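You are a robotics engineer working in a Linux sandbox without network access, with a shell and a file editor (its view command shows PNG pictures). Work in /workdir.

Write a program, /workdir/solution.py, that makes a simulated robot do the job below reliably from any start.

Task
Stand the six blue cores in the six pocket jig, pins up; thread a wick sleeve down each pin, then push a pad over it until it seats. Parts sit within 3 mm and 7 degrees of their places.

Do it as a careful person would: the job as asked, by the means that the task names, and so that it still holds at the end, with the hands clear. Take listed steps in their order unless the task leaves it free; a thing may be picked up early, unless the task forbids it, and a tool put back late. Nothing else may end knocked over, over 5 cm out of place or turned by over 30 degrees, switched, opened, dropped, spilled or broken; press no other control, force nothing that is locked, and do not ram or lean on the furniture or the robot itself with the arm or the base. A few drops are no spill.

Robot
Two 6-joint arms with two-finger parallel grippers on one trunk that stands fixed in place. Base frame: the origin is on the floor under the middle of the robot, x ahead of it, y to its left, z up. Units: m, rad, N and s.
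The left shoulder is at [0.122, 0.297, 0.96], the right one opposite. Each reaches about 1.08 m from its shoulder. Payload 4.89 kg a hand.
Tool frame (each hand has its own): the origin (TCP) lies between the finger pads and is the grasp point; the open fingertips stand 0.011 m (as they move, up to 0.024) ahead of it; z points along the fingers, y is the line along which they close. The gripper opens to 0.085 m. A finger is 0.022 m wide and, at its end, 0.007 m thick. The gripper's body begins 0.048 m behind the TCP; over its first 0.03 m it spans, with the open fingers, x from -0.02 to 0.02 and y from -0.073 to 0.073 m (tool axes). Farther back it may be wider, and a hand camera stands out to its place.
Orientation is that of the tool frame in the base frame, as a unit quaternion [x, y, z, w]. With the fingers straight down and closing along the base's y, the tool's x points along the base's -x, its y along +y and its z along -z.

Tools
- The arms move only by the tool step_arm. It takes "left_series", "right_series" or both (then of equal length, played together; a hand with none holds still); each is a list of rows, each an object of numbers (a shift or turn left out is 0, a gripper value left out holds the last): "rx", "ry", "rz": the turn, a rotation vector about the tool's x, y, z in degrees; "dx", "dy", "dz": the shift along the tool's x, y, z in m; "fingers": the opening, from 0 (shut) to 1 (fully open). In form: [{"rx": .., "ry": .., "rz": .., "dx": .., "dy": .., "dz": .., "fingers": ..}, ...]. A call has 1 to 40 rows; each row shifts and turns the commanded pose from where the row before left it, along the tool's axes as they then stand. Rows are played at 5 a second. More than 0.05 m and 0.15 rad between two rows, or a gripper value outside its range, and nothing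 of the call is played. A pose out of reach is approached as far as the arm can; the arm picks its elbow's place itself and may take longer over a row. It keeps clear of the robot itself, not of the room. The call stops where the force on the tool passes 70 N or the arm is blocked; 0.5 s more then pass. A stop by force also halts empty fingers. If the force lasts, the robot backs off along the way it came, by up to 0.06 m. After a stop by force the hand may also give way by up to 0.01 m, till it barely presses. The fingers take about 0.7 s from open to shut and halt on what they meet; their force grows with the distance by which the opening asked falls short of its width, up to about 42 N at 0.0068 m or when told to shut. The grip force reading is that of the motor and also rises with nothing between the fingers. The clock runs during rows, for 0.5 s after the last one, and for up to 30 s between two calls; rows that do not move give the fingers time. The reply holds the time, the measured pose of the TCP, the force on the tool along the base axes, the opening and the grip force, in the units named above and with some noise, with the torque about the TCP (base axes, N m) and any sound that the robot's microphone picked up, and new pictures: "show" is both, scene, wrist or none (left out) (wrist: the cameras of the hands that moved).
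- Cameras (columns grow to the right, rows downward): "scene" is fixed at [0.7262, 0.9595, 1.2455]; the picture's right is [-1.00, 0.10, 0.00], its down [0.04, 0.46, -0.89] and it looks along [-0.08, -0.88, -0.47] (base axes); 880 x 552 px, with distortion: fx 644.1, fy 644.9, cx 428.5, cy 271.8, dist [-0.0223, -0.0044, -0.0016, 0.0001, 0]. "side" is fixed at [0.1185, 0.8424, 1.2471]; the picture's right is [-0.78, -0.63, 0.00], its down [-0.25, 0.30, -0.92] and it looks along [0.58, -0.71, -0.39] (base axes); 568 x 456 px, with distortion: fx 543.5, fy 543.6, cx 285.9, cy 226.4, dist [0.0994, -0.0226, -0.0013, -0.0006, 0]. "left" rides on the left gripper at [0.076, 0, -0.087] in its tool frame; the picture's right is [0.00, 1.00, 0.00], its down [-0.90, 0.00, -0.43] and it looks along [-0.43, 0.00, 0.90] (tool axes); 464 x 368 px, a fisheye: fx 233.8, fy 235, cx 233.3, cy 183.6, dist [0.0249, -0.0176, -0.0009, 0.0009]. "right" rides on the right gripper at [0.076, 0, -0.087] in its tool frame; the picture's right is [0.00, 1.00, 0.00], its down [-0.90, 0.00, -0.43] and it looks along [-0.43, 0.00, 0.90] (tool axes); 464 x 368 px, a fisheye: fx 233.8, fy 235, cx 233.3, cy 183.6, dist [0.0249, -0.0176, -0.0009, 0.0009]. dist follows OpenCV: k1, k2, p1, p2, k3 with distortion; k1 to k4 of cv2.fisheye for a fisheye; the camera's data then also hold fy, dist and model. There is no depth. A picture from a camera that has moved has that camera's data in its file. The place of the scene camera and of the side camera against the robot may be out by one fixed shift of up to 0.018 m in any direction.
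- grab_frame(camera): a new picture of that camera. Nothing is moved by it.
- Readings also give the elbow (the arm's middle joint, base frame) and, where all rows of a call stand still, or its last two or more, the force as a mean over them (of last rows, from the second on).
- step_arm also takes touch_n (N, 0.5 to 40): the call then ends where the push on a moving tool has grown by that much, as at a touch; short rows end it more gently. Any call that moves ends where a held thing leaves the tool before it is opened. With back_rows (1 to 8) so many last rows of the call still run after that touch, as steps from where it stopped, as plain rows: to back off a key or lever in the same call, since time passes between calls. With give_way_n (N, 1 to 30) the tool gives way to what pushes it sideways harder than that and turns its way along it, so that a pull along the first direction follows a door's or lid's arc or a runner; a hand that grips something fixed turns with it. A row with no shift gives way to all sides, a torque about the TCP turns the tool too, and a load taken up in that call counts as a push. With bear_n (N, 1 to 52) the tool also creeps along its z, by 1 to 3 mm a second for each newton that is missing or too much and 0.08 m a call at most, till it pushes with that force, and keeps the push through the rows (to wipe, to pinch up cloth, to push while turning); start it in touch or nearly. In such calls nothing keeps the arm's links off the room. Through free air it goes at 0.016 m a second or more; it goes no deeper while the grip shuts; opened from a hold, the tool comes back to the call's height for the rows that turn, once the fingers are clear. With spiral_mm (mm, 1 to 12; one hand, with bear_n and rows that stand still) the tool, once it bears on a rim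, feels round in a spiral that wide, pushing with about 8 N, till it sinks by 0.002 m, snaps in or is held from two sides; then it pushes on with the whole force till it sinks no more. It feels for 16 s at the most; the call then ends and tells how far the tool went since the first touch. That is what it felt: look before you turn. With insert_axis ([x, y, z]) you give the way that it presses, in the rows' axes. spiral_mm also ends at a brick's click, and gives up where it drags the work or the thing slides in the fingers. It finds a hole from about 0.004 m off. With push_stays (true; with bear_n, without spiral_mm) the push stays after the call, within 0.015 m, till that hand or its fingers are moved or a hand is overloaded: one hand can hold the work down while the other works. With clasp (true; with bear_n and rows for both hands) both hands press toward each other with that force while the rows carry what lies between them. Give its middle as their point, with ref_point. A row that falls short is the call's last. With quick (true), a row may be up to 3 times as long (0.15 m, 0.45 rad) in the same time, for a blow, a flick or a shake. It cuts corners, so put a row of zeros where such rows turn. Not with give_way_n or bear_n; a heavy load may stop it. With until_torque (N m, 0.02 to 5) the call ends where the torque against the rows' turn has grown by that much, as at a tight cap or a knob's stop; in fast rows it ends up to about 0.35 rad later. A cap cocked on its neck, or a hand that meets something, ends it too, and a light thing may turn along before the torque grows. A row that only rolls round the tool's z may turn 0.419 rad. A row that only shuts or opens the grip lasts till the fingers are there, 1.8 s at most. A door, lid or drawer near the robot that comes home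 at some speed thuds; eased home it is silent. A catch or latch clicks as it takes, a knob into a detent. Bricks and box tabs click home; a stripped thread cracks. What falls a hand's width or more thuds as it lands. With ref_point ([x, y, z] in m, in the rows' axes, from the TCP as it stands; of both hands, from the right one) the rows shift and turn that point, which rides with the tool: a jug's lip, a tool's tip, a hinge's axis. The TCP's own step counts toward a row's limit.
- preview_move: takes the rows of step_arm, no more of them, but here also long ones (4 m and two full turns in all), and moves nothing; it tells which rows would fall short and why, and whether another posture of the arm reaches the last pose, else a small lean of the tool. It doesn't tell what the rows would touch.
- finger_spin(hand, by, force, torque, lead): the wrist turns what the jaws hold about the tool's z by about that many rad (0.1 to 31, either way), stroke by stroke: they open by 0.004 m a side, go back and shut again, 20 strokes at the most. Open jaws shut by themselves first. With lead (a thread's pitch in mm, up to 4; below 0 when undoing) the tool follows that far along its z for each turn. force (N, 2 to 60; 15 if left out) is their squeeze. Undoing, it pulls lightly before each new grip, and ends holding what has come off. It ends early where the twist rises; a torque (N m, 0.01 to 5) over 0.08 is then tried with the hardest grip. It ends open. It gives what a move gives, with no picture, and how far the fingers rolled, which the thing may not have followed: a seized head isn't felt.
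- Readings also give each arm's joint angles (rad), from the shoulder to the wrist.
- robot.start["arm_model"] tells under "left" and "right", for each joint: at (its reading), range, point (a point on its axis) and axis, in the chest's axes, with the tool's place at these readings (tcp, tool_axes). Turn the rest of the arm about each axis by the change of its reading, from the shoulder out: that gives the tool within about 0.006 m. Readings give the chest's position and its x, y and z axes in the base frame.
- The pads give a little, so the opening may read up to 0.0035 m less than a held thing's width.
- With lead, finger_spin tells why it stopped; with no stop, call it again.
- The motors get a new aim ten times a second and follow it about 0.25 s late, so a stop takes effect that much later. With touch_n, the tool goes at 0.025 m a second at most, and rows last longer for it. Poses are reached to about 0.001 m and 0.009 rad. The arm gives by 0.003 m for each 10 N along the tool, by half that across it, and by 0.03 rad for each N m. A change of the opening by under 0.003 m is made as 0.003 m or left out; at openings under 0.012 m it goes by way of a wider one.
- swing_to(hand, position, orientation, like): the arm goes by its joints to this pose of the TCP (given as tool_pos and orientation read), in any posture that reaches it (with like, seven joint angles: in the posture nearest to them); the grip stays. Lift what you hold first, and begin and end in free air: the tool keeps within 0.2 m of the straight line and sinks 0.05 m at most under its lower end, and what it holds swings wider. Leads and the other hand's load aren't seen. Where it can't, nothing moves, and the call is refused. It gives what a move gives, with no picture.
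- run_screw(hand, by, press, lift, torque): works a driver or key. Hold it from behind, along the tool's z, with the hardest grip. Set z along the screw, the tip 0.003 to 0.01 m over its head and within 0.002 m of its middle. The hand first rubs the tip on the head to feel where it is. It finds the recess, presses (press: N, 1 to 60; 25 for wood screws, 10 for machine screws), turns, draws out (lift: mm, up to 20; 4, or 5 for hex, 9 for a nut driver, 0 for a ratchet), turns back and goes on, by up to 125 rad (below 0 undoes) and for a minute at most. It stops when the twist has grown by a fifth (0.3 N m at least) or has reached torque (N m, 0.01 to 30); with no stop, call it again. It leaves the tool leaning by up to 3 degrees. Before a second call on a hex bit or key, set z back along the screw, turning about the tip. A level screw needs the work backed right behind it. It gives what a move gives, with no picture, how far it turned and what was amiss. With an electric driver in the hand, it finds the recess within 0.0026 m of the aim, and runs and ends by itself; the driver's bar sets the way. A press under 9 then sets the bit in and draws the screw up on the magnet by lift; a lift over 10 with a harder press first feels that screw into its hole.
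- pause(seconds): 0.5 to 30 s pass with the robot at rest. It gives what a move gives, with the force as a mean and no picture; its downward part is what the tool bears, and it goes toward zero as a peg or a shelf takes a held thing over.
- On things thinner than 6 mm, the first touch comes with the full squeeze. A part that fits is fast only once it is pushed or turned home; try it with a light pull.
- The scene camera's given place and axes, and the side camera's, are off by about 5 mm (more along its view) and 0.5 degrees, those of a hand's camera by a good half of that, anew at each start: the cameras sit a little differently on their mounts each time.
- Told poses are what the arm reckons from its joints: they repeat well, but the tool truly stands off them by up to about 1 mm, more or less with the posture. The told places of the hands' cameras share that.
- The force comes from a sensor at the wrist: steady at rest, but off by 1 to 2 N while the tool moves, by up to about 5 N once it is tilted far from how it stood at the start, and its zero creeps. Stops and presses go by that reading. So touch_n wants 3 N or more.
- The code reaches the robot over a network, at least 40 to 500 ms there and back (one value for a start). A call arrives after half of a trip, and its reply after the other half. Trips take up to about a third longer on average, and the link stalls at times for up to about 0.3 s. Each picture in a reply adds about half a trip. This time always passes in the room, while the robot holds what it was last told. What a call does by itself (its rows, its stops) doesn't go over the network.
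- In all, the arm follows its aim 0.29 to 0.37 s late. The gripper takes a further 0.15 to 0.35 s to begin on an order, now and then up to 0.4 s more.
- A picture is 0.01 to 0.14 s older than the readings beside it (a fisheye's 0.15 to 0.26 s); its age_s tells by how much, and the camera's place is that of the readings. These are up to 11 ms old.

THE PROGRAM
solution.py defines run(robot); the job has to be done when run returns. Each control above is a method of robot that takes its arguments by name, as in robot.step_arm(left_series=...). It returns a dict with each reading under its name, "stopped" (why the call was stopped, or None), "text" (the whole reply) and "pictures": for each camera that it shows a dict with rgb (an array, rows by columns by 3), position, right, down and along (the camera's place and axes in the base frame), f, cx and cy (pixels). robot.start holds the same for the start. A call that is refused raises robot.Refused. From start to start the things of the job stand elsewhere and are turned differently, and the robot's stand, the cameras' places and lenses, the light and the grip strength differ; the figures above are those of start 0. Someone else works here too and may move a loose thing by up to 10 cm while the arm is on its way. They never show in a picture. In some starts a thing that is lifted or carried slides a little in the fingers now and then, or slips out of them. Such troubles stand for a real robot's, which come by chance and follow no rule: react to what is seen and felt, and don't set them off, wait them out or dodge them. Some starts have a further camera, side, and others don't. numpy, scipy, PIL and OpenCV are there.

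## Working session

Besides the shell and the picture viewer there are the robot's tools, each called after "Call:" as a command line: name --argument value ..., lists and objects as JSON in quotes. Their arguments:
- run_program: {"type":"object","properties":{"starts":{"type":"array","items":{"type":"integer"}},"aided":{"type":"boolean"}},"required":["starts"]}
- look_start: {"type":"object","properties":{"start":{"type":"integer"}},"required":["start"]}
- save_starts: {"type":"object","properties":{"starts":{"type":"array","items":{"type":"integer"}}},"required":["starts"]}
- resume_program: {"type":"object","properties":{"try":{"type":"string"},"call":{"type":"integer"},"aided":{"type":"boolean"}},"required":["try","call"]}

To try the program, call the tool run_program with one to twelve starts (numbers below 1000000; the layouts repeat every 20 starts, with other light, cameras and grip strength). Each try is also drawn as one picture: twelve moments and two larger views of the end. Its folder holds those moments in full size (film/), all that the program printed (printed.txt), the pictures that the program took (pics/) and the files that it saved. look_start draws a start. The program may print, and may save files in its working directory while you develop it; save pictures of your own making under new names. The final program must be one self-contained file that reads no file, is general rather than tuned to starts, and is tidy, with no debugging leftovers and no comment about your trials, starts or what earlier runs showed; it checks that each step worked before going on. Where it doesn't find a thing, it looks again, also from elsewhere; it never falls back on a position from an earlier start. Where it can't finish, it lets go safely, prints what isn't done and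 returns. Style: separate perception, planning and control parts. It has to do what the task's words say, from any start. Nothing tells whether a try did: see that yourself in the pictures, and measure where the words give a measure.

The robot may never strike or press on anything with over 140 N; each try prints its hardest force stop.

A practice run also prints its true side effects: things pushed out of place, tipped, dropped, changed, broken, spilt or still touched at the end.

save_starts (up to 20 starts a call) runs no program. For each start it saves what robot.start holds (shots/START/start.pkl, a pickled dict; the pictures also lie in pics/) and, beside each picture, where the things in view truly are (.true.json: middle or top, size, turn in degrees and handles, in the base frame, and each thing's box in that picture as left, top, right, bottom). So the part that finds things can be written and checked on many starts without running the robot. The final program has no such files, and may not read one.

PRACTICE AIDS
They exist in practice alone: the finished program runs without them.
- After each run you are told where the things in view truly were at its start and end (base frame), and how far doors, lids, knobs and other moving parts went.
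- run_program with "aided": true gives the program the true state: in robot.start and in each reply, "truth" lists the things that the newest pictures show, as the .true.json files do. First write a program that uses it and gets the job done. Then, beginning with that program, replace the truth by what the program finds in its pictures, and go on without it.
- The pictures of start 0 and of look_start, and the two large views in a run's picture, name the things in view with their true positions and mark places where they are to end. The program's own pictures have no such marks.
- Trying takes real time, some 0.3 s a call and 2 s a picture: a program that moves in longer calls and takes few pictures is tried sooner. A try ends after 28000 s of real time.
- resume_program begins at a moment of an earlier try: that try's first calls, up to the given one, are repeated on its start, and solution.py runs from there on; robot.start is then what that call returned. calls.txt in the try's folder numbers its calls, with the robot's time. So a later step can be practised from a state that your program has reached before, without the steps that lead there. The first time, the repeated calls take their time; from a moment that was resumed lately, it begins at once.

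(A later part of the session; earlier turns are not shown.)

```bash
cd /workdir && cat src/30_kin.py src/31_hand.py src/32_world.py src/34_plan.py
```

```text
# ======================================================================================
# Planning
# ======================================================================================

class Kinematics:
    """Closed-form model of one arm, in the posture that it has at the start."""

    JOINTS = [0, 1, 3, 4, 5, 6]

    def __init__(self, start, hand):
        model = start["arm_model"][hand]
        chest = make_pose(start["chest position"], np.array(start["chest axes"]).T)
        self.at = np.array(model["at"])[self.JOINTS]
        self.limits = np.array(model["range"])[self.JOINTS]
        self.points = apply(chest, np.array(model["point"])[self.JOINTS])
        self.axes = unit(np.array(model["axis"])[self.JOINTS] @ chest[:3, :3].T)
        rotation = Rotation.from_matrix(np.array(model["tool_axes"]).T).as_matrix()
        self.tool = chest @ make_pose(model["tcp"], rotation)
        tcp, along = self.tool[:3, 3], self.tool[:3, 2]
        self.hand_length = (tcp - self.points[4]) @ along
        wrist = tcp - self.hand_length * along
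        self.side_offset = (wrist - self.points[0]) @ self.axes[1]
        self.wrist_offset = (wrist - self.points[3]) @ np.cross(along, self.axes[1])
        self.links = [self._in_plane(self.points[i + 1] - self.points[i]) for i in (1, 2)]

    def _in_plane(self, v):
        return v - (v @ self.axes[1]) * self.axes[1]

    def chain(self, joints):
        """The motion of each link from its place at the start."""
        motion, motions = np.eye(4), []
        for angle, point, axis in zip(joints - self.at, self.points, self.axes):
            rotation = turn(axis * angle)
            motion = motion @ make_pose(point - rotation @ point, rotation)
            motions.append(motion)
        return motions

    def skeleton(self, joints):
        """Shoulder, elbow and the wrist's corner points."""
        motions = self.chain(joints)
        wrist = self.tool[:3, 3] - self.hand_length * self.tool[:3, 2]
        points = [apply(motions[i], self.points[i]) for i in (1, 2, 3, 4)]
        return np.array(points + [apply(motions[4], wrist)])

    def solve(self, pose):
        """Joint angles for a tool pose, whatever their limits; None if out of reach."""
        base, normal = self.points[0], self.axes[1]
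        wrist = pose[:3, 3] - self.hand_length * pose[:3, 2]
        radius = np.hypot(*(wrist - base)[:2])
        if radius < 2 * abs(self.side_offset):
            return None
        azimuth = signed_angle(np.cross(normal, Z), wrist - base, Z)
        azimuth -= np.arcsin(self.side_offset / radius)
        back = turn(-Z * azimuth)
        rotation, wrist = back @ pose[:3, :3], base + back @ (wrist - base)
        offset = unit(np.cross(rotation[:, 2], normal))
        span = self._in_plane(wrist - self.wrist_offset * offset - self.points[1])
        upper, lower = np.linalg.norm(self.links, axis=1)
        cosine = (span @ span - upper ** 2 - lower ** 2) / (2 * upper * lower)
        if abs(cosine) >= 1:
            return None
        elbow = np.arccos(cosine) - signed_angle(*self.links, normal)
        shoulder = signed_angle(self.links[0] + turn(normal * elbow) @ self.links[1], span, normal)
        pitch = signed_angle(np.cross(self.tool[:3, 2], normal), offset, normal)
        rotation = turn(-normal * pitch) @ rotation
        lean = signed_angle(self.tool[:3, 2], rotation[:, 2], self.axes[4])
        rotation = turn(-self.axes[4] * lean) @ rotation
        roll = signed_angle(self.tool[:3, 0], rotation[:, 0], self.axes[5])
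        wrist_pitch = (pitch - shoulder - elbow) * (self.axes[3] @ normal)
        joints = self.at + [azimuth * self.axes[0, 2], shoulder, elbow, wrist_pitch, lean, roll]
        middle = self.limits.mean(axis=1)
        return middle + (joints - middle + np.pi) % (2 * np.pi) - np.pi

    def reach(self, pose, reserve=1.0):
        """Joint angles for a pose that lies within the arm's limits with some reserve, else None."""
        joints = self.solve(pose)
        if joints is None:
            return None
        low = self.limits[:, 0] + reserve * np.array([0.08, 0.08, 0.3, 0.08, 0.08, 0.08])
        high = self.limits[:, 1] - reserve * 0.08
        regular = abs(np.sin(joints[4])) > 0.25 + 0.1 * reserve
        return joints if regular and (joints > low).all() and (joints < high).all() else None

    def forward(self, joints):
        return self.chain(joints)[-1] @ self.tool

HOUSING_BOXES = 4
FINGER_WIDTH = 0.022


def fingertip(opening):
    """How far the fingertips stand ahead of the TCP."""
    return -0.028 + 0.91 * np.sqrt(0.05715 ** 2 - (opening / 2 - 0.0047) ** 2)


def hand_boxes(opening):
    """The gripper as boxes in the tool frame: fingers, links, palm, then the housings."""
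    half, tip = opening / 2, fingertip(opening)
    boxes = []
    for side in (-1, 1):
        for x, inner, outer, back, front in (
                (0.011, half, half + 0.007, tip - 0.007, tip),
                (0.011, half, half + 0.0135, tip - 0.040, tip - 0.007),
                (0.014, half, half + 0.034, tip - 0.055, tip - 0.040),
                (0.019, min(half, 0.012), max(0.055, half + 0.033), -0.055, tip - 0.055),
                (0.019, 0.0, max(0.067, half + 0.030), -0.095, -0.055)):
            y = sorted((side * inner, side * outer))
            boxes.append(((-x, y[0], back), (x, y[1], front)))
    boxes.append(((-0.02, -0.025, -0.095), (0.02, 0.025, -0.048)))
    boxes.append(((-0.034, -0.034, -0.242), (0.034, 0.034, -0.097)))
    boxes.append(((-0.055, -0.017, -0.120), (-0.028, 0.017, -0.083)))
    boxes.append(((0.062, -0.017, -0.114), (0.096, 0.017, -0.083)))
    return np.array(boxes)


def box_points(low, high, step):
    """Points on the surface of a box."""
    ticks = [np.linspace(a, b, 1 + max(1, int(np.ceil((b - a) / step)))) for a, b in zip(low, high)]
    points = np.stack(np.meshgrid(*ticks, indexing="ij"), -1).reshape(-1, 3)
    return points[((points == low) | (points == high)).any(axis=1)]


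class Obstacles:
    """A set of boxes, each given as a frame with its low and high corner in that frame."""

    def __init__(self, boxes):
        self.axes = np.array([frame[:3, :3] for frame, _, _ in boxes])
        self.middles = np.array([apply(frame, np.add(low, high) / 2) for frame, low, high in boxes])
        self.halves = np.array([np.subtract(high, low) / 2 for _, low, high in boxes])

    def distances(self, points, which=slice(None)):
        """Signed distances, one row a box and one column a point."""
        beyond = np.abs((points - self.middles[which, None]) @ self.axes[which]) - self.halves[which, None]
        return np.linalg.norm(np.maximum(beyond, 0), axis=-1) + np.minimum(beyond.max(axis=-1), 0)


class Body:
    """One arm with its gripper at an opening, and the part that it carries."""

    STEPS = [0.003, 0.004, 0.007, 0.009, 0.012] * 2 + [0.012, 0.016, 0.008, 0.008]
    MARGINS = [0.0, 0.0, 0.002, 0.003, 0.004] * 2 + [0.002, 0.007, 0.005, 0.005]
    LINK_RADII = np.array([0.06] * 6 + [0.066] * 3 + [0.055] * 2)

    def __init__(self, kinematics, opening, load=None, reserve=1.0):
        self.kinematics, self.reserve = kinematics, reserve
        self.clouds = [box_points(*box, step) for box, step in zip(hand_boxes(opening), self.STEPS)]
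        if load is not None:
            self.clouds += [apply(load.pose, box_points(box.low, box.high, 0.005)) for box in load.kind.bulk]
        self.margins = np.pad(self.MARGINS, (0, len(self.clouds) - len(self.MARGINS)))
        self.middles = np.array([cloud.mean(axis=0) for cloud in self.clouds])
        self.radii = np.array([np.linalg.norm(cloud - cloud.mean(axis=0), axis=1).max() for cloud in self.clouds])

    def clearance(self, pose, obstacles, enough=0.03):
        """The least room left at this pose, up to 'enough'; -1 where the pose is out of reach."""
        joints = self.kinematics.reach(pose, self.reserve)
        if joints is None:
            return -1.0
        _, elbow, *wrist = self.kinematics.skeleton(joints)
        links = np.vstack([np.linspace(elbow, wrist[0], 7)[:-1], wrist, np.add(wrist[:-1], wrist[1:]) / 2])
        room = min(enough, (obstacles.distances(links) - self.LINK_RADII).min())
        bounds = obstacles.distances(apply(pose, self.middles)) - self.radii - self.margins
        for index in np.argsort(bounds.min(axis=0)):
            near = np.flatnonzero(bounds[:, index] < room)
            if len(near) == 0:
                break
            room = min(room, obstacles.distances(apply(pose, self.clouds[index]), near).min() - self.margins[index])
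        return room

    def passes(self, poses, obstacles, room):
        return all(self.clearance(pose, obstacles, room) >= room for pose in poses)


def pose_gap(first, last):
    """Distance and angle between two poses."""
    angle = np.linalg.norm(turn_vector(first[:3, :3].T @ last[:3, :3]))
    return np.linalg.norm(last[:3, 3] - first[:3, 3]), angle


def straight(first, last, step, turn_step=0.14):
    """Poses from the first (left out) to the last by the shortest shift and turn."""
    distance, angle = pose_gap(first, last)
    count = max(1, int(np.ceil(max(distance / step, angle / turn_step))))
    swing = turn_vector(first[:3, :3].T @ last[:3, :3])
    return [make_pose(first[:3, 3] + share * (last - first)[:3, 3], first[:3, :3] @ turn(share * swing))
            for share in np.arange(1, count + 1) / count]


def sweep(kinematics, first, last):
    """Poses, one a row, that take the tool across free air with all joints turning evenly."""
    ends, count = [kinematics.solve(pose) for pose in (first, last)], 2
    while True:
        poses = [kinematics.forward(joints) for joints in np.linspace(*ends, count + 1)]
        excess = (np.array([pose_gap(a, b) for a, b in zip(poses, poses[1:])]) / [0.042, 0.135]).max()
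        if excess <= 1:
            return poses[1:-1] + [last]
        count = max(count + 1, int(np.ceil(count * excess)))


def exits(body, pose, obstacles):
    """Poses that a straight move up, and perhaps towards the shoulder, reaches without less room; with their cost."""
    room = np.clip(body.clearance(pose, obstacles) - MM, -0.02, 0.01)
    inward = unit((body.kinematics.points[0] - pose[:3, 3]) * [1, 1, 0])
    found = []
    for rise, pull in itertools.product((0.0, 0.02, 0.045, 0.075, 0.11, 0.15, 0.2), (0.0, 0.05, 0.12)):
        end = shifted(pose, rise * Z + pull * inward)
        if body.passes(straight(pose, end, 0.012)[::-1], obstacles, room):
            found.append((rise + 1.5 * pull, end, body.clearance(end, obstacles)))
    return found


def plan_path(body, start, goal, obstacles):
    """A low and clear way from start to goal, one pose a row: up, across and down. None if there is none."""
    pairs = sorted(itertools.product(exits(body, start, obstacles), exits(body, goal, obstacles)),
                   key=lambda pair: pair[0][0] + pair[1][0])
    for room, ((up, first, first_room), (down, last, last_room)) in itertools.product((0.011, 0.005), pairs):
        if min(first_room, last_room) < room:
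            continue
        across = sweep(body.kinematics, first, last)
        halves = [make_pose((a + b)[:3, 3] / 2, a[:3, :3]) for a, b in zip([first] + across, across)]
        if body.passes(across, obstacles, room) and body.passes(halves, obstacles, room / 2):
            before = straight(start, first, 0.025) + [first] * 2 if up else []
            after = [last] * 2 + straight(last, goal, 0.025) if down else []
            return before + across + after
    return None


def look_poses(mount, target, distances, angles, lead):
    """Tool poses (yaw and tilt in degrees) that show the target by the slope 'lead' over the picture's middle."""
    line = unit(mount.nominal[:3, 2] - lead * mount.nominal[:3, 1])
    for distance, (yaw, tilt) in itertools.product(distances, angles):
        pose = tool_pose(0, yaw, tilt)
        yield shifted(pose, target - apply(pose, mount.nominal[:3, 3] + distance * line))


class World:
    """What is known of the bench: the jig, the holders, the loose parts and what stands in the pockets."""

    def __init__(self):
        self.jig = None
        self.loose, self.holders = [], {}
        self.stacks = [[] for _ in range(POCKETS)]

    @property
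    def bench(self):
        """The jig's frame, down on the bench."""
        return shifted(self.jig, -POCKET_HEIGHT * Z)

    def pocket(self, index):
        return self.jig @ make_pose(pocket_offsets()[index] * X)

    def placed(self, kind, index):
        return Part(kind, shifted(self.pocket(index), kind.seat * Z))

    def parts(self, kind):
        """The loose parts of one kind, from left to right."""
        return sorted((part for part in self.loose if part.kind is kind), key=lambda part: -part.middle[1])

    def wanted(self, kind):
        """How many parts of this kind are not in place yet."""
        return sum(len(stack) <= LAYERS.index(kind) for stack in self.stacks)

    def waiting(self, kind):
        """The pockets in which a part of this kind comes next."""
        return [index for index, stack in enumerate(self.stacks) if len(stack) == LAYERS.index(kind)]

    def furniture(self):
        return [(self.bench, (xs[0], ys[0], -0.1), (xs[1], ys[1], top)) for xs, ys, top in FURNITURE.values()]

    def seated(self):
        return [box for stack in self.stacks for part in stack for box in part.boxes]

    def fixtures(self):
        xs, ys = BENCH_TOP
        boxes = [(self.bench, (xs[0], ys[0], -0.1), (xs[1], ys[1], 0)), *self.furniture()]
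        for part in [Part(POCKET, self.pocket(index)) for index in range(POCKETS)] + list(self.holders.values()):
            boxes += part.boxes
        return boxes

    def obstacles(self, without=(), filled=False):
        """All that the arms keep off but for some parts; 'filled' foresees a jig with everything in it."""
        stacks = [[self.placed(kind, index) for kind in LAYERS] for index in range(POCKETS)] if filled else self.stacks
        parts = [part for part in itertools.chain(self.loose, *stacks) if part not in without]
        return Obstacles([(np.eye(4), *TRUNK), *self.fixtures(), *(box for part in parts for box in part.boxes)])

    def transit_obstacles(self):
        """What the arms keep off on their ways: all that is known, and the layer in which unseen parts may lie."""
        if self.jig is None:
            return Obstacles([(np.eye(4), *TRUNK), (np.eye(4), *UNSEEN_BENCH)])
        xs, ys = BENCH_TOP
        boxes = [(self.bench, (xs[0], ys[0], -0.1), (xs[1], ys[1], LOOSE_LAYER)), *self.fixtures(), *self.seated()]
        return Obstacles([(np.eye(4), *TRUNK), *boxes, *(box for part in self.loose for box in part.boxes)])

    def floor_under(self, point):
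        """Height of what a thing lying there rests on."""
        tops = [self.bench[2, 3]]
        for frame, low, high in self.fixtures():
            local = apply(inverse(frame), point)[:2]
            if (local > low[:2]).all() and (local < high[:2]).all():
                tops.append(frame[2, 3] + high[2])
        return max(tops)


HOVER, RETREAT = 40 * MM, 45 * MM
RELEASE_OPENING = {CORE: 35 * MM, SLEEVE: 16 * MM, PAD: 35 * MM}
ENTRY_HEIGHT = {CORE: 14 * MM, SLEEVE: 74 * MM, PAD: 72 * MM}      # of a part's foot over the rim, before it goes down
HALF_TURN = make_pose(0, turn(Z * np.pi))
SKEWS = np.radians([(0, 0, 0), (9, 0, 0), (-9, 0, 0), (0, 0, 12), (0, 0, -12), (9, 0, 12), (9, 0, -12),
                    (-9, 0, 12), (-9, 0, -12)])


@dataclass
class Grasp:
    """A way to take a loose part: with which hand, where the tool stands in the part's frame, how wide it opens.

    In a tight place the tool may come askew, by a turn about its own axes; the closing jaws then square the part.
    """
    hand: str
    part: Part
    tool: np.ndarray
    width: float
    opening: float
    skew: tuple = (0.0, 0.0, 0.0)

    @property
    def pose(self):
        pivot = apply(inverse(self.tool), self.part.kind.length / 2 * Z)
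        return self.part.pose @ self.tool @ make_pose(pivot, turn(self.skew)) @ make_pose(-pivot)


@dataclass
class Transfer:
    """A grasp, the part's pose in the hand, and where it is let go: in a pocket, or on the bench if that is None."""
    grasp: Grasp
    held: np.ndarray
    goal: np.ndarray
    pocket: int = None


def slanted_grip(kind, degrees, camera_high, lying):
    """The tool in a part's frame: it comes from the +y side, at that angle to the part's axis.

    The fingertips hold the part low, clear of what it lies on and of a core's flange. Once the part
    stands, the camera is over the tool's axis or under it.
    """
    sine, cosine = np.sin(np.radians(degrees)), np.cos(np.radians(degrees))
    if kind is CORE:
        lowest, height = -5.5, min(20, 36 - 11.55 * cosine / sine - 11 * sine)
    elif kind is PAD:
        lowest, height = -6.5, 15 - 5.4 * cosine
    else:
        lowest, height = -2.0, 11 - 5 * cosine if lying else 11 + 8 * sine
    tips = np.array([0, lowest + 11 * abs(cosine) if lying else 0, height]) * MM
    along = -cosine * Z - sine * Y
    across = (sine * Z - cosine * Y) * (1 if camera_high else -1)
    return make_pose(tips - fingertip(kind.width) * along, np.column_stack([across, np.cross(along, across), along]))


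def grip_frames(part):
    """Frames, in the part's own, that serve as well: +y up if it lies, +z up if it stands."""
    ends = [np.eye(4)]
    if part.kind is not CORE:
        ends.append(make_pose(part.kind.length * Z, turn(Y * np.pi)))
    if part.kind is SLEEVE:
        first = signed_angle(part.pose[:3, 1], -X if part.upright else Z, part.pose[:3, 2])
        rolls = np.radians((0, 20, -20, 45, -45, 90, -90) if part.upright else [0])
        frames = [make_pose(0, turn(Z * (first + roll))) @ end for roll in rolls for end in ends]
    else:
        frames = [side @ end for side in (np.eye(4), HALF_TURN) for end in ends]
    return [frame for frame in frames if (part.pose @ frame)[2, 2 if part.upright else 1] > 0]


def seating_grips(part):
    """Grips from which a part can be put in its place, the best first: the frame gripped, and the tool in it."""
    if part.upright:
        leans, cameras = (0, 10, 20) if part.kind is SLEEVE else (20, 30, 10, 40), (False,)
    else:
        leans, cameras = (45, 50, 40, 55, 35), (False, True)
    for lean, camera_high, frame in itertools.product(leans, cameras, grip_frames(part)):
        yield frame, slanted_grip(part.kind, lean, camera_high, not part.upright)


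def shifting_grips(part):
    """Grips that only serve to lay a part elsewhere, the steepest first: the tool in the part's frame, and the width."""
    crosswise = make_pose(PAD.length / 2 * Z, turn(Y * np.pi / 2)) @ make_pose(-PAD.length / 2 * Z)
    ways = [(np.eye(4), part.kind.width)]
    if part.kind is PAD and not part.upright:
        ways.append((crosswise, PAD.length))
    leans = (0, 15, 30) if part.upright else (90, 80, 100, 70, 110, 60, 120, 50, 130, 42, 138)
    rises = {CORE: (0, 2), SLEEVE: (0,), PAD: (0, 2.5, 5)}[part.kind]
    frame = grip_frames(part)[0]
    for rise, lean, (way, width), camera_high in itertools.product(rises, leans, ways, (False, True)):
        tool = slanted_grip(part.kind, lean, camera_high, not part.upright)
        yield frame @ way @ shifted(tool, rise * MM * (Z if part.upright else Y)), width


def release_height(kind, tool):
    """Height of a part's foot over the pocket's rim at which a tool, standing so in its frame, lets go."""
    if kind is not CORE:
        return kind.seat + 3.2 * MM
    lowest_corner = apply(tool, fingertip(kind.width) * Z)[2] - FINGER_WIDTH / 2 * abs(tool[2, 0])
    return -min(7 * MM, lowest_corner - 2.5 * MM)


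class Planner:
    """Chooses hands, grips and poses that the arms can reach without touching anything."""

    # The gap at each open finger and the least room round the hand, from ample to tight.
    MARGINS = np.array([(5, 1.8), (3.5, 1.2), (2.5, 0.4)]) * MM

    def __init__(self, world, kinematics):
        self.world, self.kinematics = world, kinematics
        self.failed, self.bodies = [], {}

    def body(self, hand, opening):
        key = hand, round(opening / MM)
        if key not in self.bodies:
            self.bodies[key] = Body(self.kinematics[hand], opening)
        return self.bodies[key]

    def hands_for(self, point):
        """The hands, that on the point's side first."""
        return HANDS if point[1] > 0.02 else HANDS[::-1]

    def has_failed(self, pose):
        gaps = (pose_gap(pose, other) for other in self.failed)
        return any(distance < 8 * MM and angle < 0.06 for distance, angle in gaps)

    def can_grasp(self, grasp, obstacles, room):
        poses = [shifted(grasp.pose, height * Z) for height in (0, HOVER, 0.3 * HOVER)]
        return self.body(grasp.hand, grasp.opening).passes(poses, obstacles, room) and not self.has_failed(grasp.pose)

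    def seat_for(self, hand, kind, tool, pockets, obstacles):
        """A pocket and the pose in it for a frame held with the tool standing so in it; None if there is none."""
        body, height = self.body(hand, RELEASE_OPENING[kind]), release_height(kind, tool)
        yaws = (0, 20, -20, 45, -45) if kind is SLEEVE else (0,)
        for yaw, index in itertools.product(yaws, pockets):
            goal = self.world.pocket(index) @ make_pose(height * Z, turn(Z * np.radians(yaw)))
            pose = goal @ tool
            poses = [pose, shifted(pose, (ENTRY_HEIGHT[kind] - height) * Z), shifted(pose, -RETREAT * pose[:3, 2])]
            if body.passes(poses, obstacles, 0.5 * MM) and not self.has_failed(pose):
                return index, goal
        return None

    def seating(self, part, pockets, obstacles):
        """A transfer that puts the part in its place, in the farthest of the pockets that will do; or None."""
        pockets = sorted(pockets, key=lambda index: -np.linalg.norm(self.world.pocket(index)[:3, 3] - part.middle))
        seats = {}
        for (gap, room), hand in itertools.product(self.MARGINS, self.hands_for(part.middle)):
            for frame, tool in seating_grips(part):
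                grasp = Grasp(hand, part, frame @ tool, part.kind.width, part.kind.width + 2 * gap)
                if self.can_grasp(grasp, obstacles, room):
                    key = hand, tool.tobytes()
                    if key not in seats:
                        seats[key] = self.seat_for(hand, part.kind, tool, pockets, obstacles)
                    if seats[key]:
                        index, goal = seats[key]
                        side = inverse(frame) if part.kind is CORE else np.eye(4)
                        return Transfer(grasp, inverse(tool) @ side, goal @ side, index)
        return None

    def free_spots(self, near, obstacles):
        """Places on the bench before the jig with room all round, the nearest first."""
        spots = apply(self.world.bench, grid(np.array([-0.05, 0.11, 0]), X, Y, 0.4, 0.06, 0.02).reshape(-1, 3))
        room = obstacles.distances(spots + 5 * MM * Z)
        room = np.where((obstacles.middles[:, 2] + obstacles.halves[:, 2] > spots[0, 2] + MM)[:, None], room, 1).min(axis=0)
        chosen = []
        for index in np.argsort(np.linalg.norm(spots - near, axis=1) - 4 * np.minimum(room, 0.07)):
            if room[index] > 0.035 and all(np.linalg.norm(spots[index] - spot) > 0.05 for spot in chosen):
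                chosen.append(spots[index])
        return chosen

    def shifting(self, part, pockets):
        """A transfer that lays the part where, and turned so that, it can be seated in one of the pockets; or None."""
        kind, obstacles, others = part.kind, self.world.obstacles(), self.world.obstacles([part])
        pitch = 0 if part.upright else FLAT_ATTITUDES[kind][0][0]
        frame = grip_frames(part)[0]
        for skew, (gap, room) in itertools.product(SKEWS if kind is PAD else SKEWS[:1], self.MARGINS):
            grasps = [Grasp(hand, part, tool, width, width + 2 * gap, skew)
                      for tool, width in shifting_grips(part) for hand in self.hands_for(part.middle)]
            grasps = [grasp for grasp in grasps if self.can_grasp(grasp, obstacles, room)]
            for spot in self.free_spots(part.middle, others) if grasps else ():
                for yaw in (-90, -60, -120, -30, -150, 90, 60, 120, 30, 150, 0, 180):
                    rotation = turn(Z * np.radians(yaw)) @ turn(X * np.radians(pitch))
                    laid = Part(kind, resting_pose(kind, rotation, kind.length / 2 * Z, spot, spot[2]) @ inverse(frame))
                    grasp = next((grasp for grasp in grasps
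                                  if self.can_grasp(replace(grasp, part=laid, skew=SKEWS[0]), others, room)), None)
                    if grasp and self.seating(laid, pockets, self.world.obstacles([part], filled=kind is PAD)):
                        return Transfer(grasp, inverse(grasp.tool), laid.pose)
        return None

    def next_transfer(self, kind):
        """The next move for parts of this kind: one into its place if any allows it, else one to a better spot."""
        parts, pockets, obstacles = self.world.parts(kind), self.world.waiting(kind), self.world.obstacles()
        transfers = itertools.chain((self.seating(part, pockets, obstacles) for part in parts),
                                    (self.shifting(part, pockets) for part in parts))
        return next(filter(None, transfers), None)

    def hemmed_in(self, pad):
        """Whether a pad lies so that no hand could take it to its place once the jig is filled."""
        return self.seating(pad, range(POCKETS), self.world.obstacles(self.world.parts(PAD), filled=True)) is None

    def over_pocket(self, index, height, opening, yaw_sets, hands):
        """A hand and its poses, with the fingertips round a pocket's pin at that height, for one of the sets of yaws."""
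        pocket, obstacles = self.world.pocket(index), self.world.obstacles(sum(self.world.stacks, []))
        facing = pocket[:3, :3] @ turn(-Z * np.pi / 2)
        for tilt, hand, yaws in itertools.product((0, -8, -16), hands, yaw_sets):
            turns = [facing @ turn(Y * np.radians(tilt)) @ tool_pose(0, yaw)[:3, :3] for yaw in yaws]
            poses = [make_pose(apply(pocket, height * Z) - fingertip(opening) * axes[:, 2], axes) for axes in turns]
            ends = [shifted(pose, rise * Z) for pose in poses for rise in (-10 * MM, HOVER)]
            if self.body(hand, opening).passes(ends, obstacles, MM):
                return hand, poses
        return None

    def viewpoints(self, hand, opening, poses):
        """Those of the poses that the hand can take with room to spare."""
        body, obstacles = self.body(hand, opening), self.world.transit_obstacles()
        return (pose for pose in poses if body.clearance(pose, obstacles, 0.012) >= 0.012)
```

```bash
cd /workdir && for s in 4 1 22 6; do echo == $s; grep -n "SETBACK" runs/017_start$s/trace.txt | awk -F'SETBACK' '{print $2}' | sort | uniq -c; done; cat dev/stat_held.py
```

```text
== 4
      6  a pad has slipped out of the left hand
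      1  a pad is not where it was seen
      3  the left arm fell short by 10 mm
      7  the left arm fell short by 11 mm
      1  the right arm fell short by 10 mm
      1  the right arm fell short by 11 mm
== 1
      1  a core did not go into pocket 2
      4  a pad has slipped out of the right hand
      3  the left arm fell short by 10 mm
      5  the left arm fell short by 11 mm
      1  the left arm fell short by 9 mm
      6  the right arm fell short by 10 mm
      2  the right arm fell short by 11 mm
== 22
      3  a pad has slipped out of the left hand
      7  the left arm fell short by 10 mm
      1  the left arm fell short by 11 mm
      1  the pad is missing from pocket 3
      2  the right arm fell short by 10 mm
      4  the right arm fell short by 11 mm
      1  the right arm fell short by 9 mm
== 6
      1  a core did not go into pocket 1
     12  a pad has slipped out of the right hand
      1  the left arm fell short by 10 mm
      4  the left arm fell short by 11 mm
      1  the left arm fell short by 12 mm
      2  the right arm fell short by 10 mm
      3  the right arm fell short by 11 mm
import sys,re,glob
for f in sorted(glob.glob('/workdir/runs/%s_start*/trace.txt'%sys.argv[1])):
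    L=open(f).read().split('\n');kind=None
    mv={int(l.split()[0]):l for l in open(f.replace('trace','moves'))}
    print(f)
    for i,l in enumerate(L):
        if ' transfer ' in l: kind=l.split()[3];hd=' '.join(l.split()[3:6]);xz=float(re.search(r'x \[(.*?)\]',l).group(1).split()[2]);first=True
        if kind==sys.argv[2] and ' held ' in l and 'None' not in hd:
            n=int(l.split()[1][1:]);print('  ',hd,'low ' if xz>0 else 'high','E' if ' jig ' in L[i+1] else ' ',l[l.index('#'):][:130],'F',mv[n].split('] ')[-1].split()[1] if 0 else re.findall(r'\] [\d.]+ ([-\d.]+)',mv[n]))
```

```bash
cd /workdir && for s in 1 6; do echo == $s; n=$(grep -n "a core did not go" runs/017_start$s/trace.txt | head -1 | cut -d: -f1); sed -n "$((n-36)),$((n+14))p" runs/017_start$s/trace.txt | cut -c1-190; done
```

```text
== 1
142.6 #38   held [0.38 0.39 0.01] [ 0.13 -0.01 -0.14] 25.2 T:[ 0.2 -0.  -1.9] yaw -90/-90 tilt 90/90
147.1 #39   laid 0.86
166.5 #45   inspect core True 3 0.51 T:[-0.   1.5 -0.6] yaw -80/-80 tilt 86/86 [ 0.51  0.52  0.62 -0.38]
166.5 #45   inspect core False 3 0.51 T:[-0.3  0.5 -0.6] yaw -75/-75 tilt 86/86 [ 0.51  0.52  0.51 -0.32]
166.5 #45   inspect core False 3 0.53 T:[ 0.   1.2 -0.6] yaw -71/-72 tilt 86/86 [0.53 0.54 0.44 0.19]
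166.5 #45 transfer core left 0 [298.97 -80.49  13.08] tool z [ 0.65  0.11 -0.75] x [-0.74 -0.13 -0.66] 28.0 38.0 [0. 0. 0.]
173.9 #46   confirm 0.5 [0.42 0.66 0.  ] T:[-0.5  0.9 -0.6] yaw -80/-80 tilt 86/86
178.1 #47   down [ 0.82 -0.45  1.03]
188.4 #50   held [0.52 0.55 0.15] [-0.12 -0.01  0.  ] 27.7 T:[-0.2  0.5  0.8] yaw 90/90 tilt 0/0
188.4 #50   jig 0.55 [ 0.54 -0.29  0.34]
191.2 #51   insert [-0.23  0.42  3.38] [0.1, -0.8, 1.8] 27.7
201.5 #54   seated core 0 0.51 [-0.05  0.09  0.21] T:[-0.4  0.4 -0.8] yaw 90/88 tilt 0/0
212.6 #57   inspect core True 3 0.47 T:[-0.1  0.8 -0.6] yaw 107/106 tilt 86/86 [ 0.47  0.52  0.9  -0.61]
212.6 #57 transfer core left 1 [272.67  10.45  13.08] tool z [-0.57 -0.16 -0.81] x [-0.78 -0.22  0.59] 28.0 38.0 [0. 0. 0.]
219.4 #58   confirm 0.64 [-0.48 -0.59  0.  ] T:[ 0.5  1.1 -0.6] yaw 107/106 tilt 86/86
223.6 #59   down [ 0.2   0.11 -0.11]
232.9 #62   held [ 0.45  0.44 -0.45] [-0.44 -0.06 -0.13] 27.7 T:[ 1.   0.4 -0.7] yaw 89/90 tilt 0/0
232.9 #62   jig 0.54 [-0.06 -0.18 -0.24]
235.7 #63   insert [0.36 0.03 5.15] [-0.9, -0.3, 1.7] 27.7
238.8 #64   held [0.44 0.45 0.07] [-0.12 -0.09  0.06] 27.7 T:[ 0.2  0.5 -0.3] yaw 89/90 tilt 1/0
238.8 #64   jig 0.54 [ 0.07 -0.08 -0.41]
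241.8 #65   insert [-0.36 -0.37  5.12] [-0.2, -0.2, 1.8] 27.7
244.9 #66   held [0.45 0.45 0.17] [-0.17  0.02  0.12] 27.7 T:[-0.   0.1 -0.2] yaw 89/90 tilt 1/0
244.9 #66   jig 0.55 [-0.05  0.09 -0.28]
247.8 #67   insert [0.61 0.   5.05] [0.5, -1.0, 1.8] 27.7
250.9 #68   held [0.45 0.45 0.18] [-0.09  0.01  0.12] 27.7 T:[ 0.3  0.1 -0.9] yaw 89/90 tilt 0/0
250.9 #68   jig 0.55 [ 0.16  0.01 -0.14]
253.9 #69   insert [-0.46 -0.31  5.81] [0.4, -0.7, 1.7] 27.7
256.9 #70   held [0.45 0.45 0.13] [-0.09 -0.08  0.08] 27.7 T:[ 0.   0.3 -0.6] yaw 89/90 tilt 1/0
256.9 #70   jig 0.56 [ 0.26 -0.01 -0.16]
260.1 #71   insert [-0.2  -0.56  5.11] [0.3, -1.2, 1.6] 27.7
263.2 #72   held [0.46 0.45 0.12] [-0.04  0.03  0.07] 27.7 T:[-0.   0.3 -0.7] yaw 89/90 tilt 1/0
263.2 #72   jig 0.53 [ 0.06 -0.13 -0.25]
266.1 #73   insert [ 0.09 -0.04  6.12] [0.2, 0.0, 1.7] 27.7
272.8 #74   held [0.4  0.39 0.41] [0.5  0.24 0.01] 27.7 T:[-0.2  0.8  0.2] yaw 106/106 tilt 86/86
277.1 #75   laid 0.37
280.0 #77 SETBACK a core did not go into pocket 2
291.5 #80   inspect core False 3 0.48 T:[ 0.1  0.7 -0.6] yaw 100/100 tilt 86/86 [ 0.48  0.5   4.55 -0.25]
291.5 #80   inspect core False 3 0.48 T:[-0.3  1.1 -0.6] yaw 111/-68 tilt 86/86 [ 0.48  0.49  3.08 -0.35]
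291.5 #80   inspect core True 3 0.49 T:[-0.2  0.7 -0.6] yaw 107/106 tilt 86/86 [ 0.49  0.51  0.79 -0.37]
291.5 #80 transfer core left 2 [271.75  11.32  13.08] tool z [-0.49 -0.14 -0.86] x [-0.82 -0.24  0.52] 28.0 38.0 [0. 0. 0.]
299.4 #81   confirm 0.59 [-0.83 -0.19  0.  ] T:[ 0.7  0.8 -0.6] yaw 107/106 tilt 86/86
303.6 #82   down [-0.31  0.54 -1.04]
313.0 #85   held [ 0.37  0.36 -1.08] [-0.52 -0.45 -0.37] 27.7 T:[ 1.   0.8 -0.5] yaw 91/90 tilt 1/0
313.0 #85   jig 0.53 [-0.03  0.03 -0.33]
316.0 #86   insert [-0.57 -0.27  4.78] [-0.2, -0.2, 1.5] 27.7
320.9 #89   seated core 2 0.5 [ 0.1   0.1  -0.14] T:[-0.5  0.4 -0.4] yaw 90/89 tilt 0/0
320.9 #89 transfer core left 1 [245.34 -96.47  13.08] tool z [ 0.62  0.21 -0.75] x [0.72 0.24 0.66] 28.0 38.0 [0. 0. 0.]
327.6 #90   confirm 0.64 [1.44 0.53 0.  ] T:[-1.5  0.8 -0.6] yaw -71/-71 tilt 86/86
331.8 #91   down [ 0.21 -0.3  -0.07]
341.9 #94   held [ 0.38  0.37 -2.3 ] [-1.3   0.36 -1.  ] 27.7 T:[ 0.2 -1.  -0.1] yaw 90/90 tilt 1/1
== 6
210.5 #49 stock sleeve [ 51.17 116.02  16.  ]
210.5 #49 stock sleeve [ 85.18 115.4   16.  ]
210.5 #49 stock core [352.41  19.5   13.08]
210.5 #49 stock core [240.89  27.85  13.08]
210.5 #49 stock core [296.6   23.71  13.08]
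210.5 #49 stock core [234.93 -67.53  13.08]
210.5 #49 stock core [289.19 -71.42  14.46]
210.5 #49 stock core [344.93 -75.25  14.55]
210.5 #49 stock pad [ 52.65 174.17  10.18]
210.5 #49 stock pad [-151.57  186.16    8.73]
210.5 #49 stock pad [-169.79  123.7     8.73]
210.5 #49 stock pad [16.06 55.62  8.73]
210.5 #49 stock pad [-404.73   19.72    8.73]
210.5 #49 transfer core left 0 [344.93 -75.25  14.55] tool z [ 0.65 -0.16 -0.74] x [-0.76 -0.02 -0.65] 28.0 33.0 [0. 0. 0.]
216.8 #50   confirm 0.44 [-1.41 -0.25  0.  ] T:[ 3.1  0.1 -1.6] yaw -96/-96 tilt 86/86
220.9 #51   down [ 0.78  0.06 -0.81]
231.7 #54   held [0.3  0.35 2.38] [ 0.02 -0.49  2.38] 28.1 T:[ 0.5 -0.1 -1.1] yaw 82/90 tilt 2/0
231.7 #54   jig 0.53 [-0.32  0.71  0.  ]
234.3 #55   insert [ 0.29 -0.05  5.78] [-0.4, -0.1, -1.1] 28.1
236.8 #56   held [ 0.39  0.38 -0.15] [-0.06 -0.39 -0.04] 28.1 T:[ 0.9 -0.5 -1.3] yaw 82/90 tilt 2/0
236.8 #56   jig 0.52 [-0.25  0.49 -0.35]
239.5 #57   insert [ 0.35 -0.23  6.22] [0.5, 0.5, -1.3] 28.1
241.9 #58   held [0.41 0.41 0.01] [ 0.   -0.25  0.01] 28.1 T:[ 0.4 -0.8 -1.3] yaw 82/90 tilt 2/0
241.9 #58   jig 0.55 [-0.41  0.59 -0.07]
244.5 #59   insert [-0.45  0.02  7.31] [0.0, -0.6, -0.8] 28.1
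246.9 #60   held [ 0.41  0.41 -0.05] [-0.04 -0.08 -0.  ] 28.1 T:[ 0.4 -0.8 -1. ] yaw 82/90 tilt 2/0
246.9 #60   jig 0.52 [-0.03  0.71 -0.27]
249.5 #61   insert [0.06 0.34 7.6 ] [-0.9, 0.0, -1.7] 28.1
251.9 #62   held [0.41 0.39 0.13] [ 0.03 -0.04  0.01] 28.1 T:[ 0.7 -0.8 -1. ] yaw 83/90 tilt 2/0
251.9 #62   jig 0.53 [-0.27  0.65 -0.13]
254.6 #63   insert [ 0.3  -0.18  5.92] [-0.5, 0.5, -0.4] 28.1
257.1 #64   held [ 0.41  0.4  -0.08] [-0.05  0.03 -0.02] 28.1 T:[ 0.5 -0.7 -1.1] yaw 82/90 tilt 2/0
257.1 #64   jig 0.53 [-0.39  0.62  0.04]
259.8 #65   insert [0.21 0.21 6.71] [-0.2, -0.4, -0.8] 28.1
266.9 #66   held [ 0.45  0.43 -2.25] [-0.07 -0.1   0.08] 28.1 T:[ 1.7  1.6 -0. ] yaw -94/-96 tilt 87/86
271.0 #67   laid 0.72
274.4 #69 SETBACK a core did not go into pocket 1
286.0 #72   inspect core True 3 0.55 T:[ 1.7  0.6 -1.6] yaw -94/-94 tilt 86/85 [0.44 0.55 2.4  1.44]
286.0 #72 transfer core left 0 [344.67 -74.33  14.52] tool z [ 0.64 -0.08 -0.76] x [ 0.76 -0.03  0.65] 28.0 35.0 [0. 0. 0.]
296.2 #73   confirm 0.64 [0.99 1.13 0.  ] T:[ 0.7 -0.2 -1.6] yaw -94/-94 tilt 86/85
300.4 #74   down [-0.18  0.3   0.62]
310.3 #77   held [0.43 0.44 0.45] [ 0.18 -0.39  0.22] 27.5 T:[1.9 0.2 0.9] yaw 87/90 tilt 1/0
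310.3 #77   jig 0.64 [ 0.19 -0.06  0.06]
313.0 #78   insert [-0.44  0.24  4.52] [-1.3, -0.5, -0.9] 27.5
315.5 #79   held [0.45 0.45 0.03] [0.03 0.86 0.04] 27.5 T:[ 2.  -0.2  0.6] yaw 87/90 tilt 1/0
315.5 #79   jig 0.65 [ 0.06  0.07 -0.03]
318.2 #80   insert [-0.08 -0.23  4.67] [-0.5, 0.5, -1.5] 27.5
320.6 #81   held [ 0.47  0.47 -0.01] [-0.01  0.08  0.04] 27.5 T:[ 1.7 -0.9  0.2] yaw 87/90 tilt 1/0
320.6 #81   jig 0.64 [-0.11  0.04 -0.02]
323.6 #82   insert [0.49 0.26 3.77] [-0.1, 0.1, -1.7] 27.5
328.3 #85   seated core 0 0.55 [0.05 0.15 0.6 ] T:[ 0.8  0.1 -0.6] yaw 90/89 tilt 0/0
```

```bash
cd /workdir && for s in 4 1 22 6; do echo == $s; awk '/ transfer /{k=$4; hd=$5" "$6; xz=$0} /  insert/{ if(k=="core") print hd, $2, $4,$5,$6,$7,$8,$9,$10,$11,$12}' runs/017_start$s/trace.txt | cut -c1-100; done; grep -E "^(51|63|65|86) " runs/017_start1/moves.txt | cut -c1-250
```

```text
== 4
left 0 #27 [ 0.43 -0.26 4.24] [-0.2, -0.4, 0.7] 27.6 
left 1 #39 [-0.27 0.45 3.88] [-1.2, -0.5, -0.4] 27.6  
left 2 #48 [-0.22 -0.17 3.75] [-1.0, -0.1, 0.2] 27.6  
left 3 #60 [-0.24 -0.04 4.24] [-1.1, -0.5, 0.2] 27.6  
left 4 #72 [-0.12 0.14 2.19] [-0.3, 0.1, 0.3] 27.6  
left 5 #84 [-0.13 0.23 3.29] [-0.2, -0.7, 0.1] 27.6  
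== 1
left 0 #51 [-0.23 0.42 3.38] [0.1, -0.8, 1.8] 27.7  
left 1 #63 [0.36 0.03 5.15] [-0.9, -0.3, 1.7] 27.7  
left 1 #65 [-0.36 -0.37 5.12] [-0.2, -0.2, 1.8] 27.7  
left 1 #67 [0.61 0. 5.05] [0.5, -1.0, 1.8] 27.7  
left 1 #69 [-0.46 -0.31 5.81] [0.4, -0.7, 1.7] 27.7  
left 1 #71 [-0.2 -0.56 5.11] [0.3, -1.2, 1.6] 27.7  
left 1 #73 [ 0.09 -0.04 6.12] [0.2, 0.0, 1.7] 27.7 
left 2 #86 [-0.57 -0.27 4.78] [-0.2, -0.2, 1.5] 27.7  
left 1 #95 [-0.19 -0.25 3.89] [0.0, 0.1, 1.0] 27.7  
left 3 #104 [-0.19 0.47 4.83] [-0.4, -0.7, 1.8] 27.7  
left 4 #124 [-0.16 0.22 4.12] [-0.2, -0.3, 1.6] 27.7  
right 5 #149 [0.25 0.15 3.9 ] [-1.1, -2.0, 0.6] 27.7 
== 22
left 0 #59 [-0.21 -0.12 4.59] [-3.0, -0.7, -0.6] 27.5  
left 0 #61 [-1.01 -0.23 3.57] [-3.0, -0.8, -1.9] 27.5  
left 1 #73 [ 0.12 -0.2 5.44] [-2.7, -0.9, -0.9] 27.5 
left 1 #75 [0.25 0.07 6.85] [-2.6, -1.1, -1.1] 27.5  
left 1 #77 [-0.11 -0.58 6.51] [-1.9, -0.8, -0.2] 27.5  
left 1 #79 [ 0.5 -0.35 0.07] [-1.5, -0.2, -0.9] 27.5 
left 2 #91 [0. 0.29 6.45] [-2.2, -0.6, -0.7] 27.5  
left 2 #93 [-0.64 -0.39 5.67] [-2.4, -0.2, -1.1] 27.5  
left 2 #95 [ 0. -0.15 0.83] [-2.5, 0.1, -0.3] 27.5 
left 3 #107 [0.26 0.53 5.09] [-2.4, -0.5, -0.9] 27.5  
left 3 #109 [-0.28 0.11 3.95] [-2.5, 0.1, -1.0] 27.5  
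left 4 #121 [ 0.92 -0.55 5.04] [-1.8, 0.0, -1.1] 27.5 
left 4 #123 [0.85 0.24 5.27] [-1.5, -0.9, -0.5] 27.5  
left 4 #125 [ 0.2 -0.3 6.44] [-1.2, -0.4, -1.0] 27.5 
left 4 #127 [-0.02 -0.15 4.93] [-2.2, -0.3, -2.0] 27.5  
left 5 #139 [ 0.39 0.22 -0.06] [-2.0, -0.4, -1.1] 27.5 
== 6
left 0 #55 [ 0.29 -0.05 5.78] [-0.4, -0.1, -1.1] 28.1 
left 0 #57 [ 0.35 -0.23 6.22] [0.5, 0.5, -1.3] 28.1 
left 0 #59 [-0.45 0.02 7.31] [0.0, -0.6, -0.8] 28.1  
left 0 #61 [0.06 0.34 7.6 ] [-0.9, 0.0, -1.7] 28.1 
left 0 #63 [ 0.3 -0.18 5.92] [-0.5, 0.5, -0.4] 28.1 
left 0 #65 [0.21 0.21 6.71] [-0.2, -0.4, -0.8] 28.1  
left 0 #78 [-0.44 0.24 4.52] [-1.3, -0.5, -0.9] 27.5  
left 0 #80 [-0.08 -0.23 4.67] [-0.5, 0.5, -1.5] 27.5  
left 0 #82 [0.49 0.26 3.77] [-0.1, 0.1, -1.7] 27.5  
left 1 #91 [-0.31 0.34 4.83] [-0.2, 0.5, -1.1] 27.5  
left 1 #93 [ 0.08 -0.54 4.97] [-0.3, -0.3, -1.6] 27.5 
left 1 #95 [ 0.7 -0.28 3.83] [-0.3, 0.7, -1.6] 27.5 
left 2 #107 [ 0.44 -0.12 5.16] [-0.4, -0.6, -1.8] 27.5 
left 2 #109 [ 0.21 -0.3 5.35] [0.1, -0.2, -1.9] 27.5 
left 2 #111 [ 1.08 -0.04 4.51] [2.0, -0.7, -2.9] 27.5 
left 2 #113 [-0.1 0.31 6.21] [-0.5, -0.4, -1.1] 27.5  
left 2 #115 [ 0.08 -1.25 5.93] [-0.2, -0.8, -1.5] 27.5 
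left 2 #117 [-0.19 0.73 0.25] [1.2, 1.9, -0.4] 27.5  
left 3 #141 [-0.54 -0.49 3.98] [-1.1, 0.1, -1.6] 27.5  
left 4 #164 [0.18 0.13 0.12] [-0.9, 0.3, -1.9] 27.5  
left 5 #187 [-0.21 0.3 -0.38] [-0.6, 0.3, -1.7] 27.5  
51 191.2 left 9 [] {'touch_n': 3} [771.1 -60.6 816.5] [0.1, -0.8, 1.8] 0.0277 20.6 stopped in row 9 (left hand): the force on the tool changed by as much []
63 235.7 left 9 [] {'touch_n': 3} [771.4 -12.5 817.2] [-0.9, -0.3, 1.7] 0.0277 20.4 stopped in row 9 (left hand): the force on the tool changed by as much []
65 241.8 left 10 [] {'touch_n': 3} [770.6 -12.7 816.9] [-0.2, -0.2, 1.8] 0.0277 20.5 stopped in row 10 (left hand): the force on the tool changed by as muc []
86 316.0 left 10 [] {'touch_n': 3} [771.   35.6 815.5] [-0.2, -0.2, 1.5] 0.0277 20.6 stopped in row 10 (left hand): the force on the tool changed by as muc []
```

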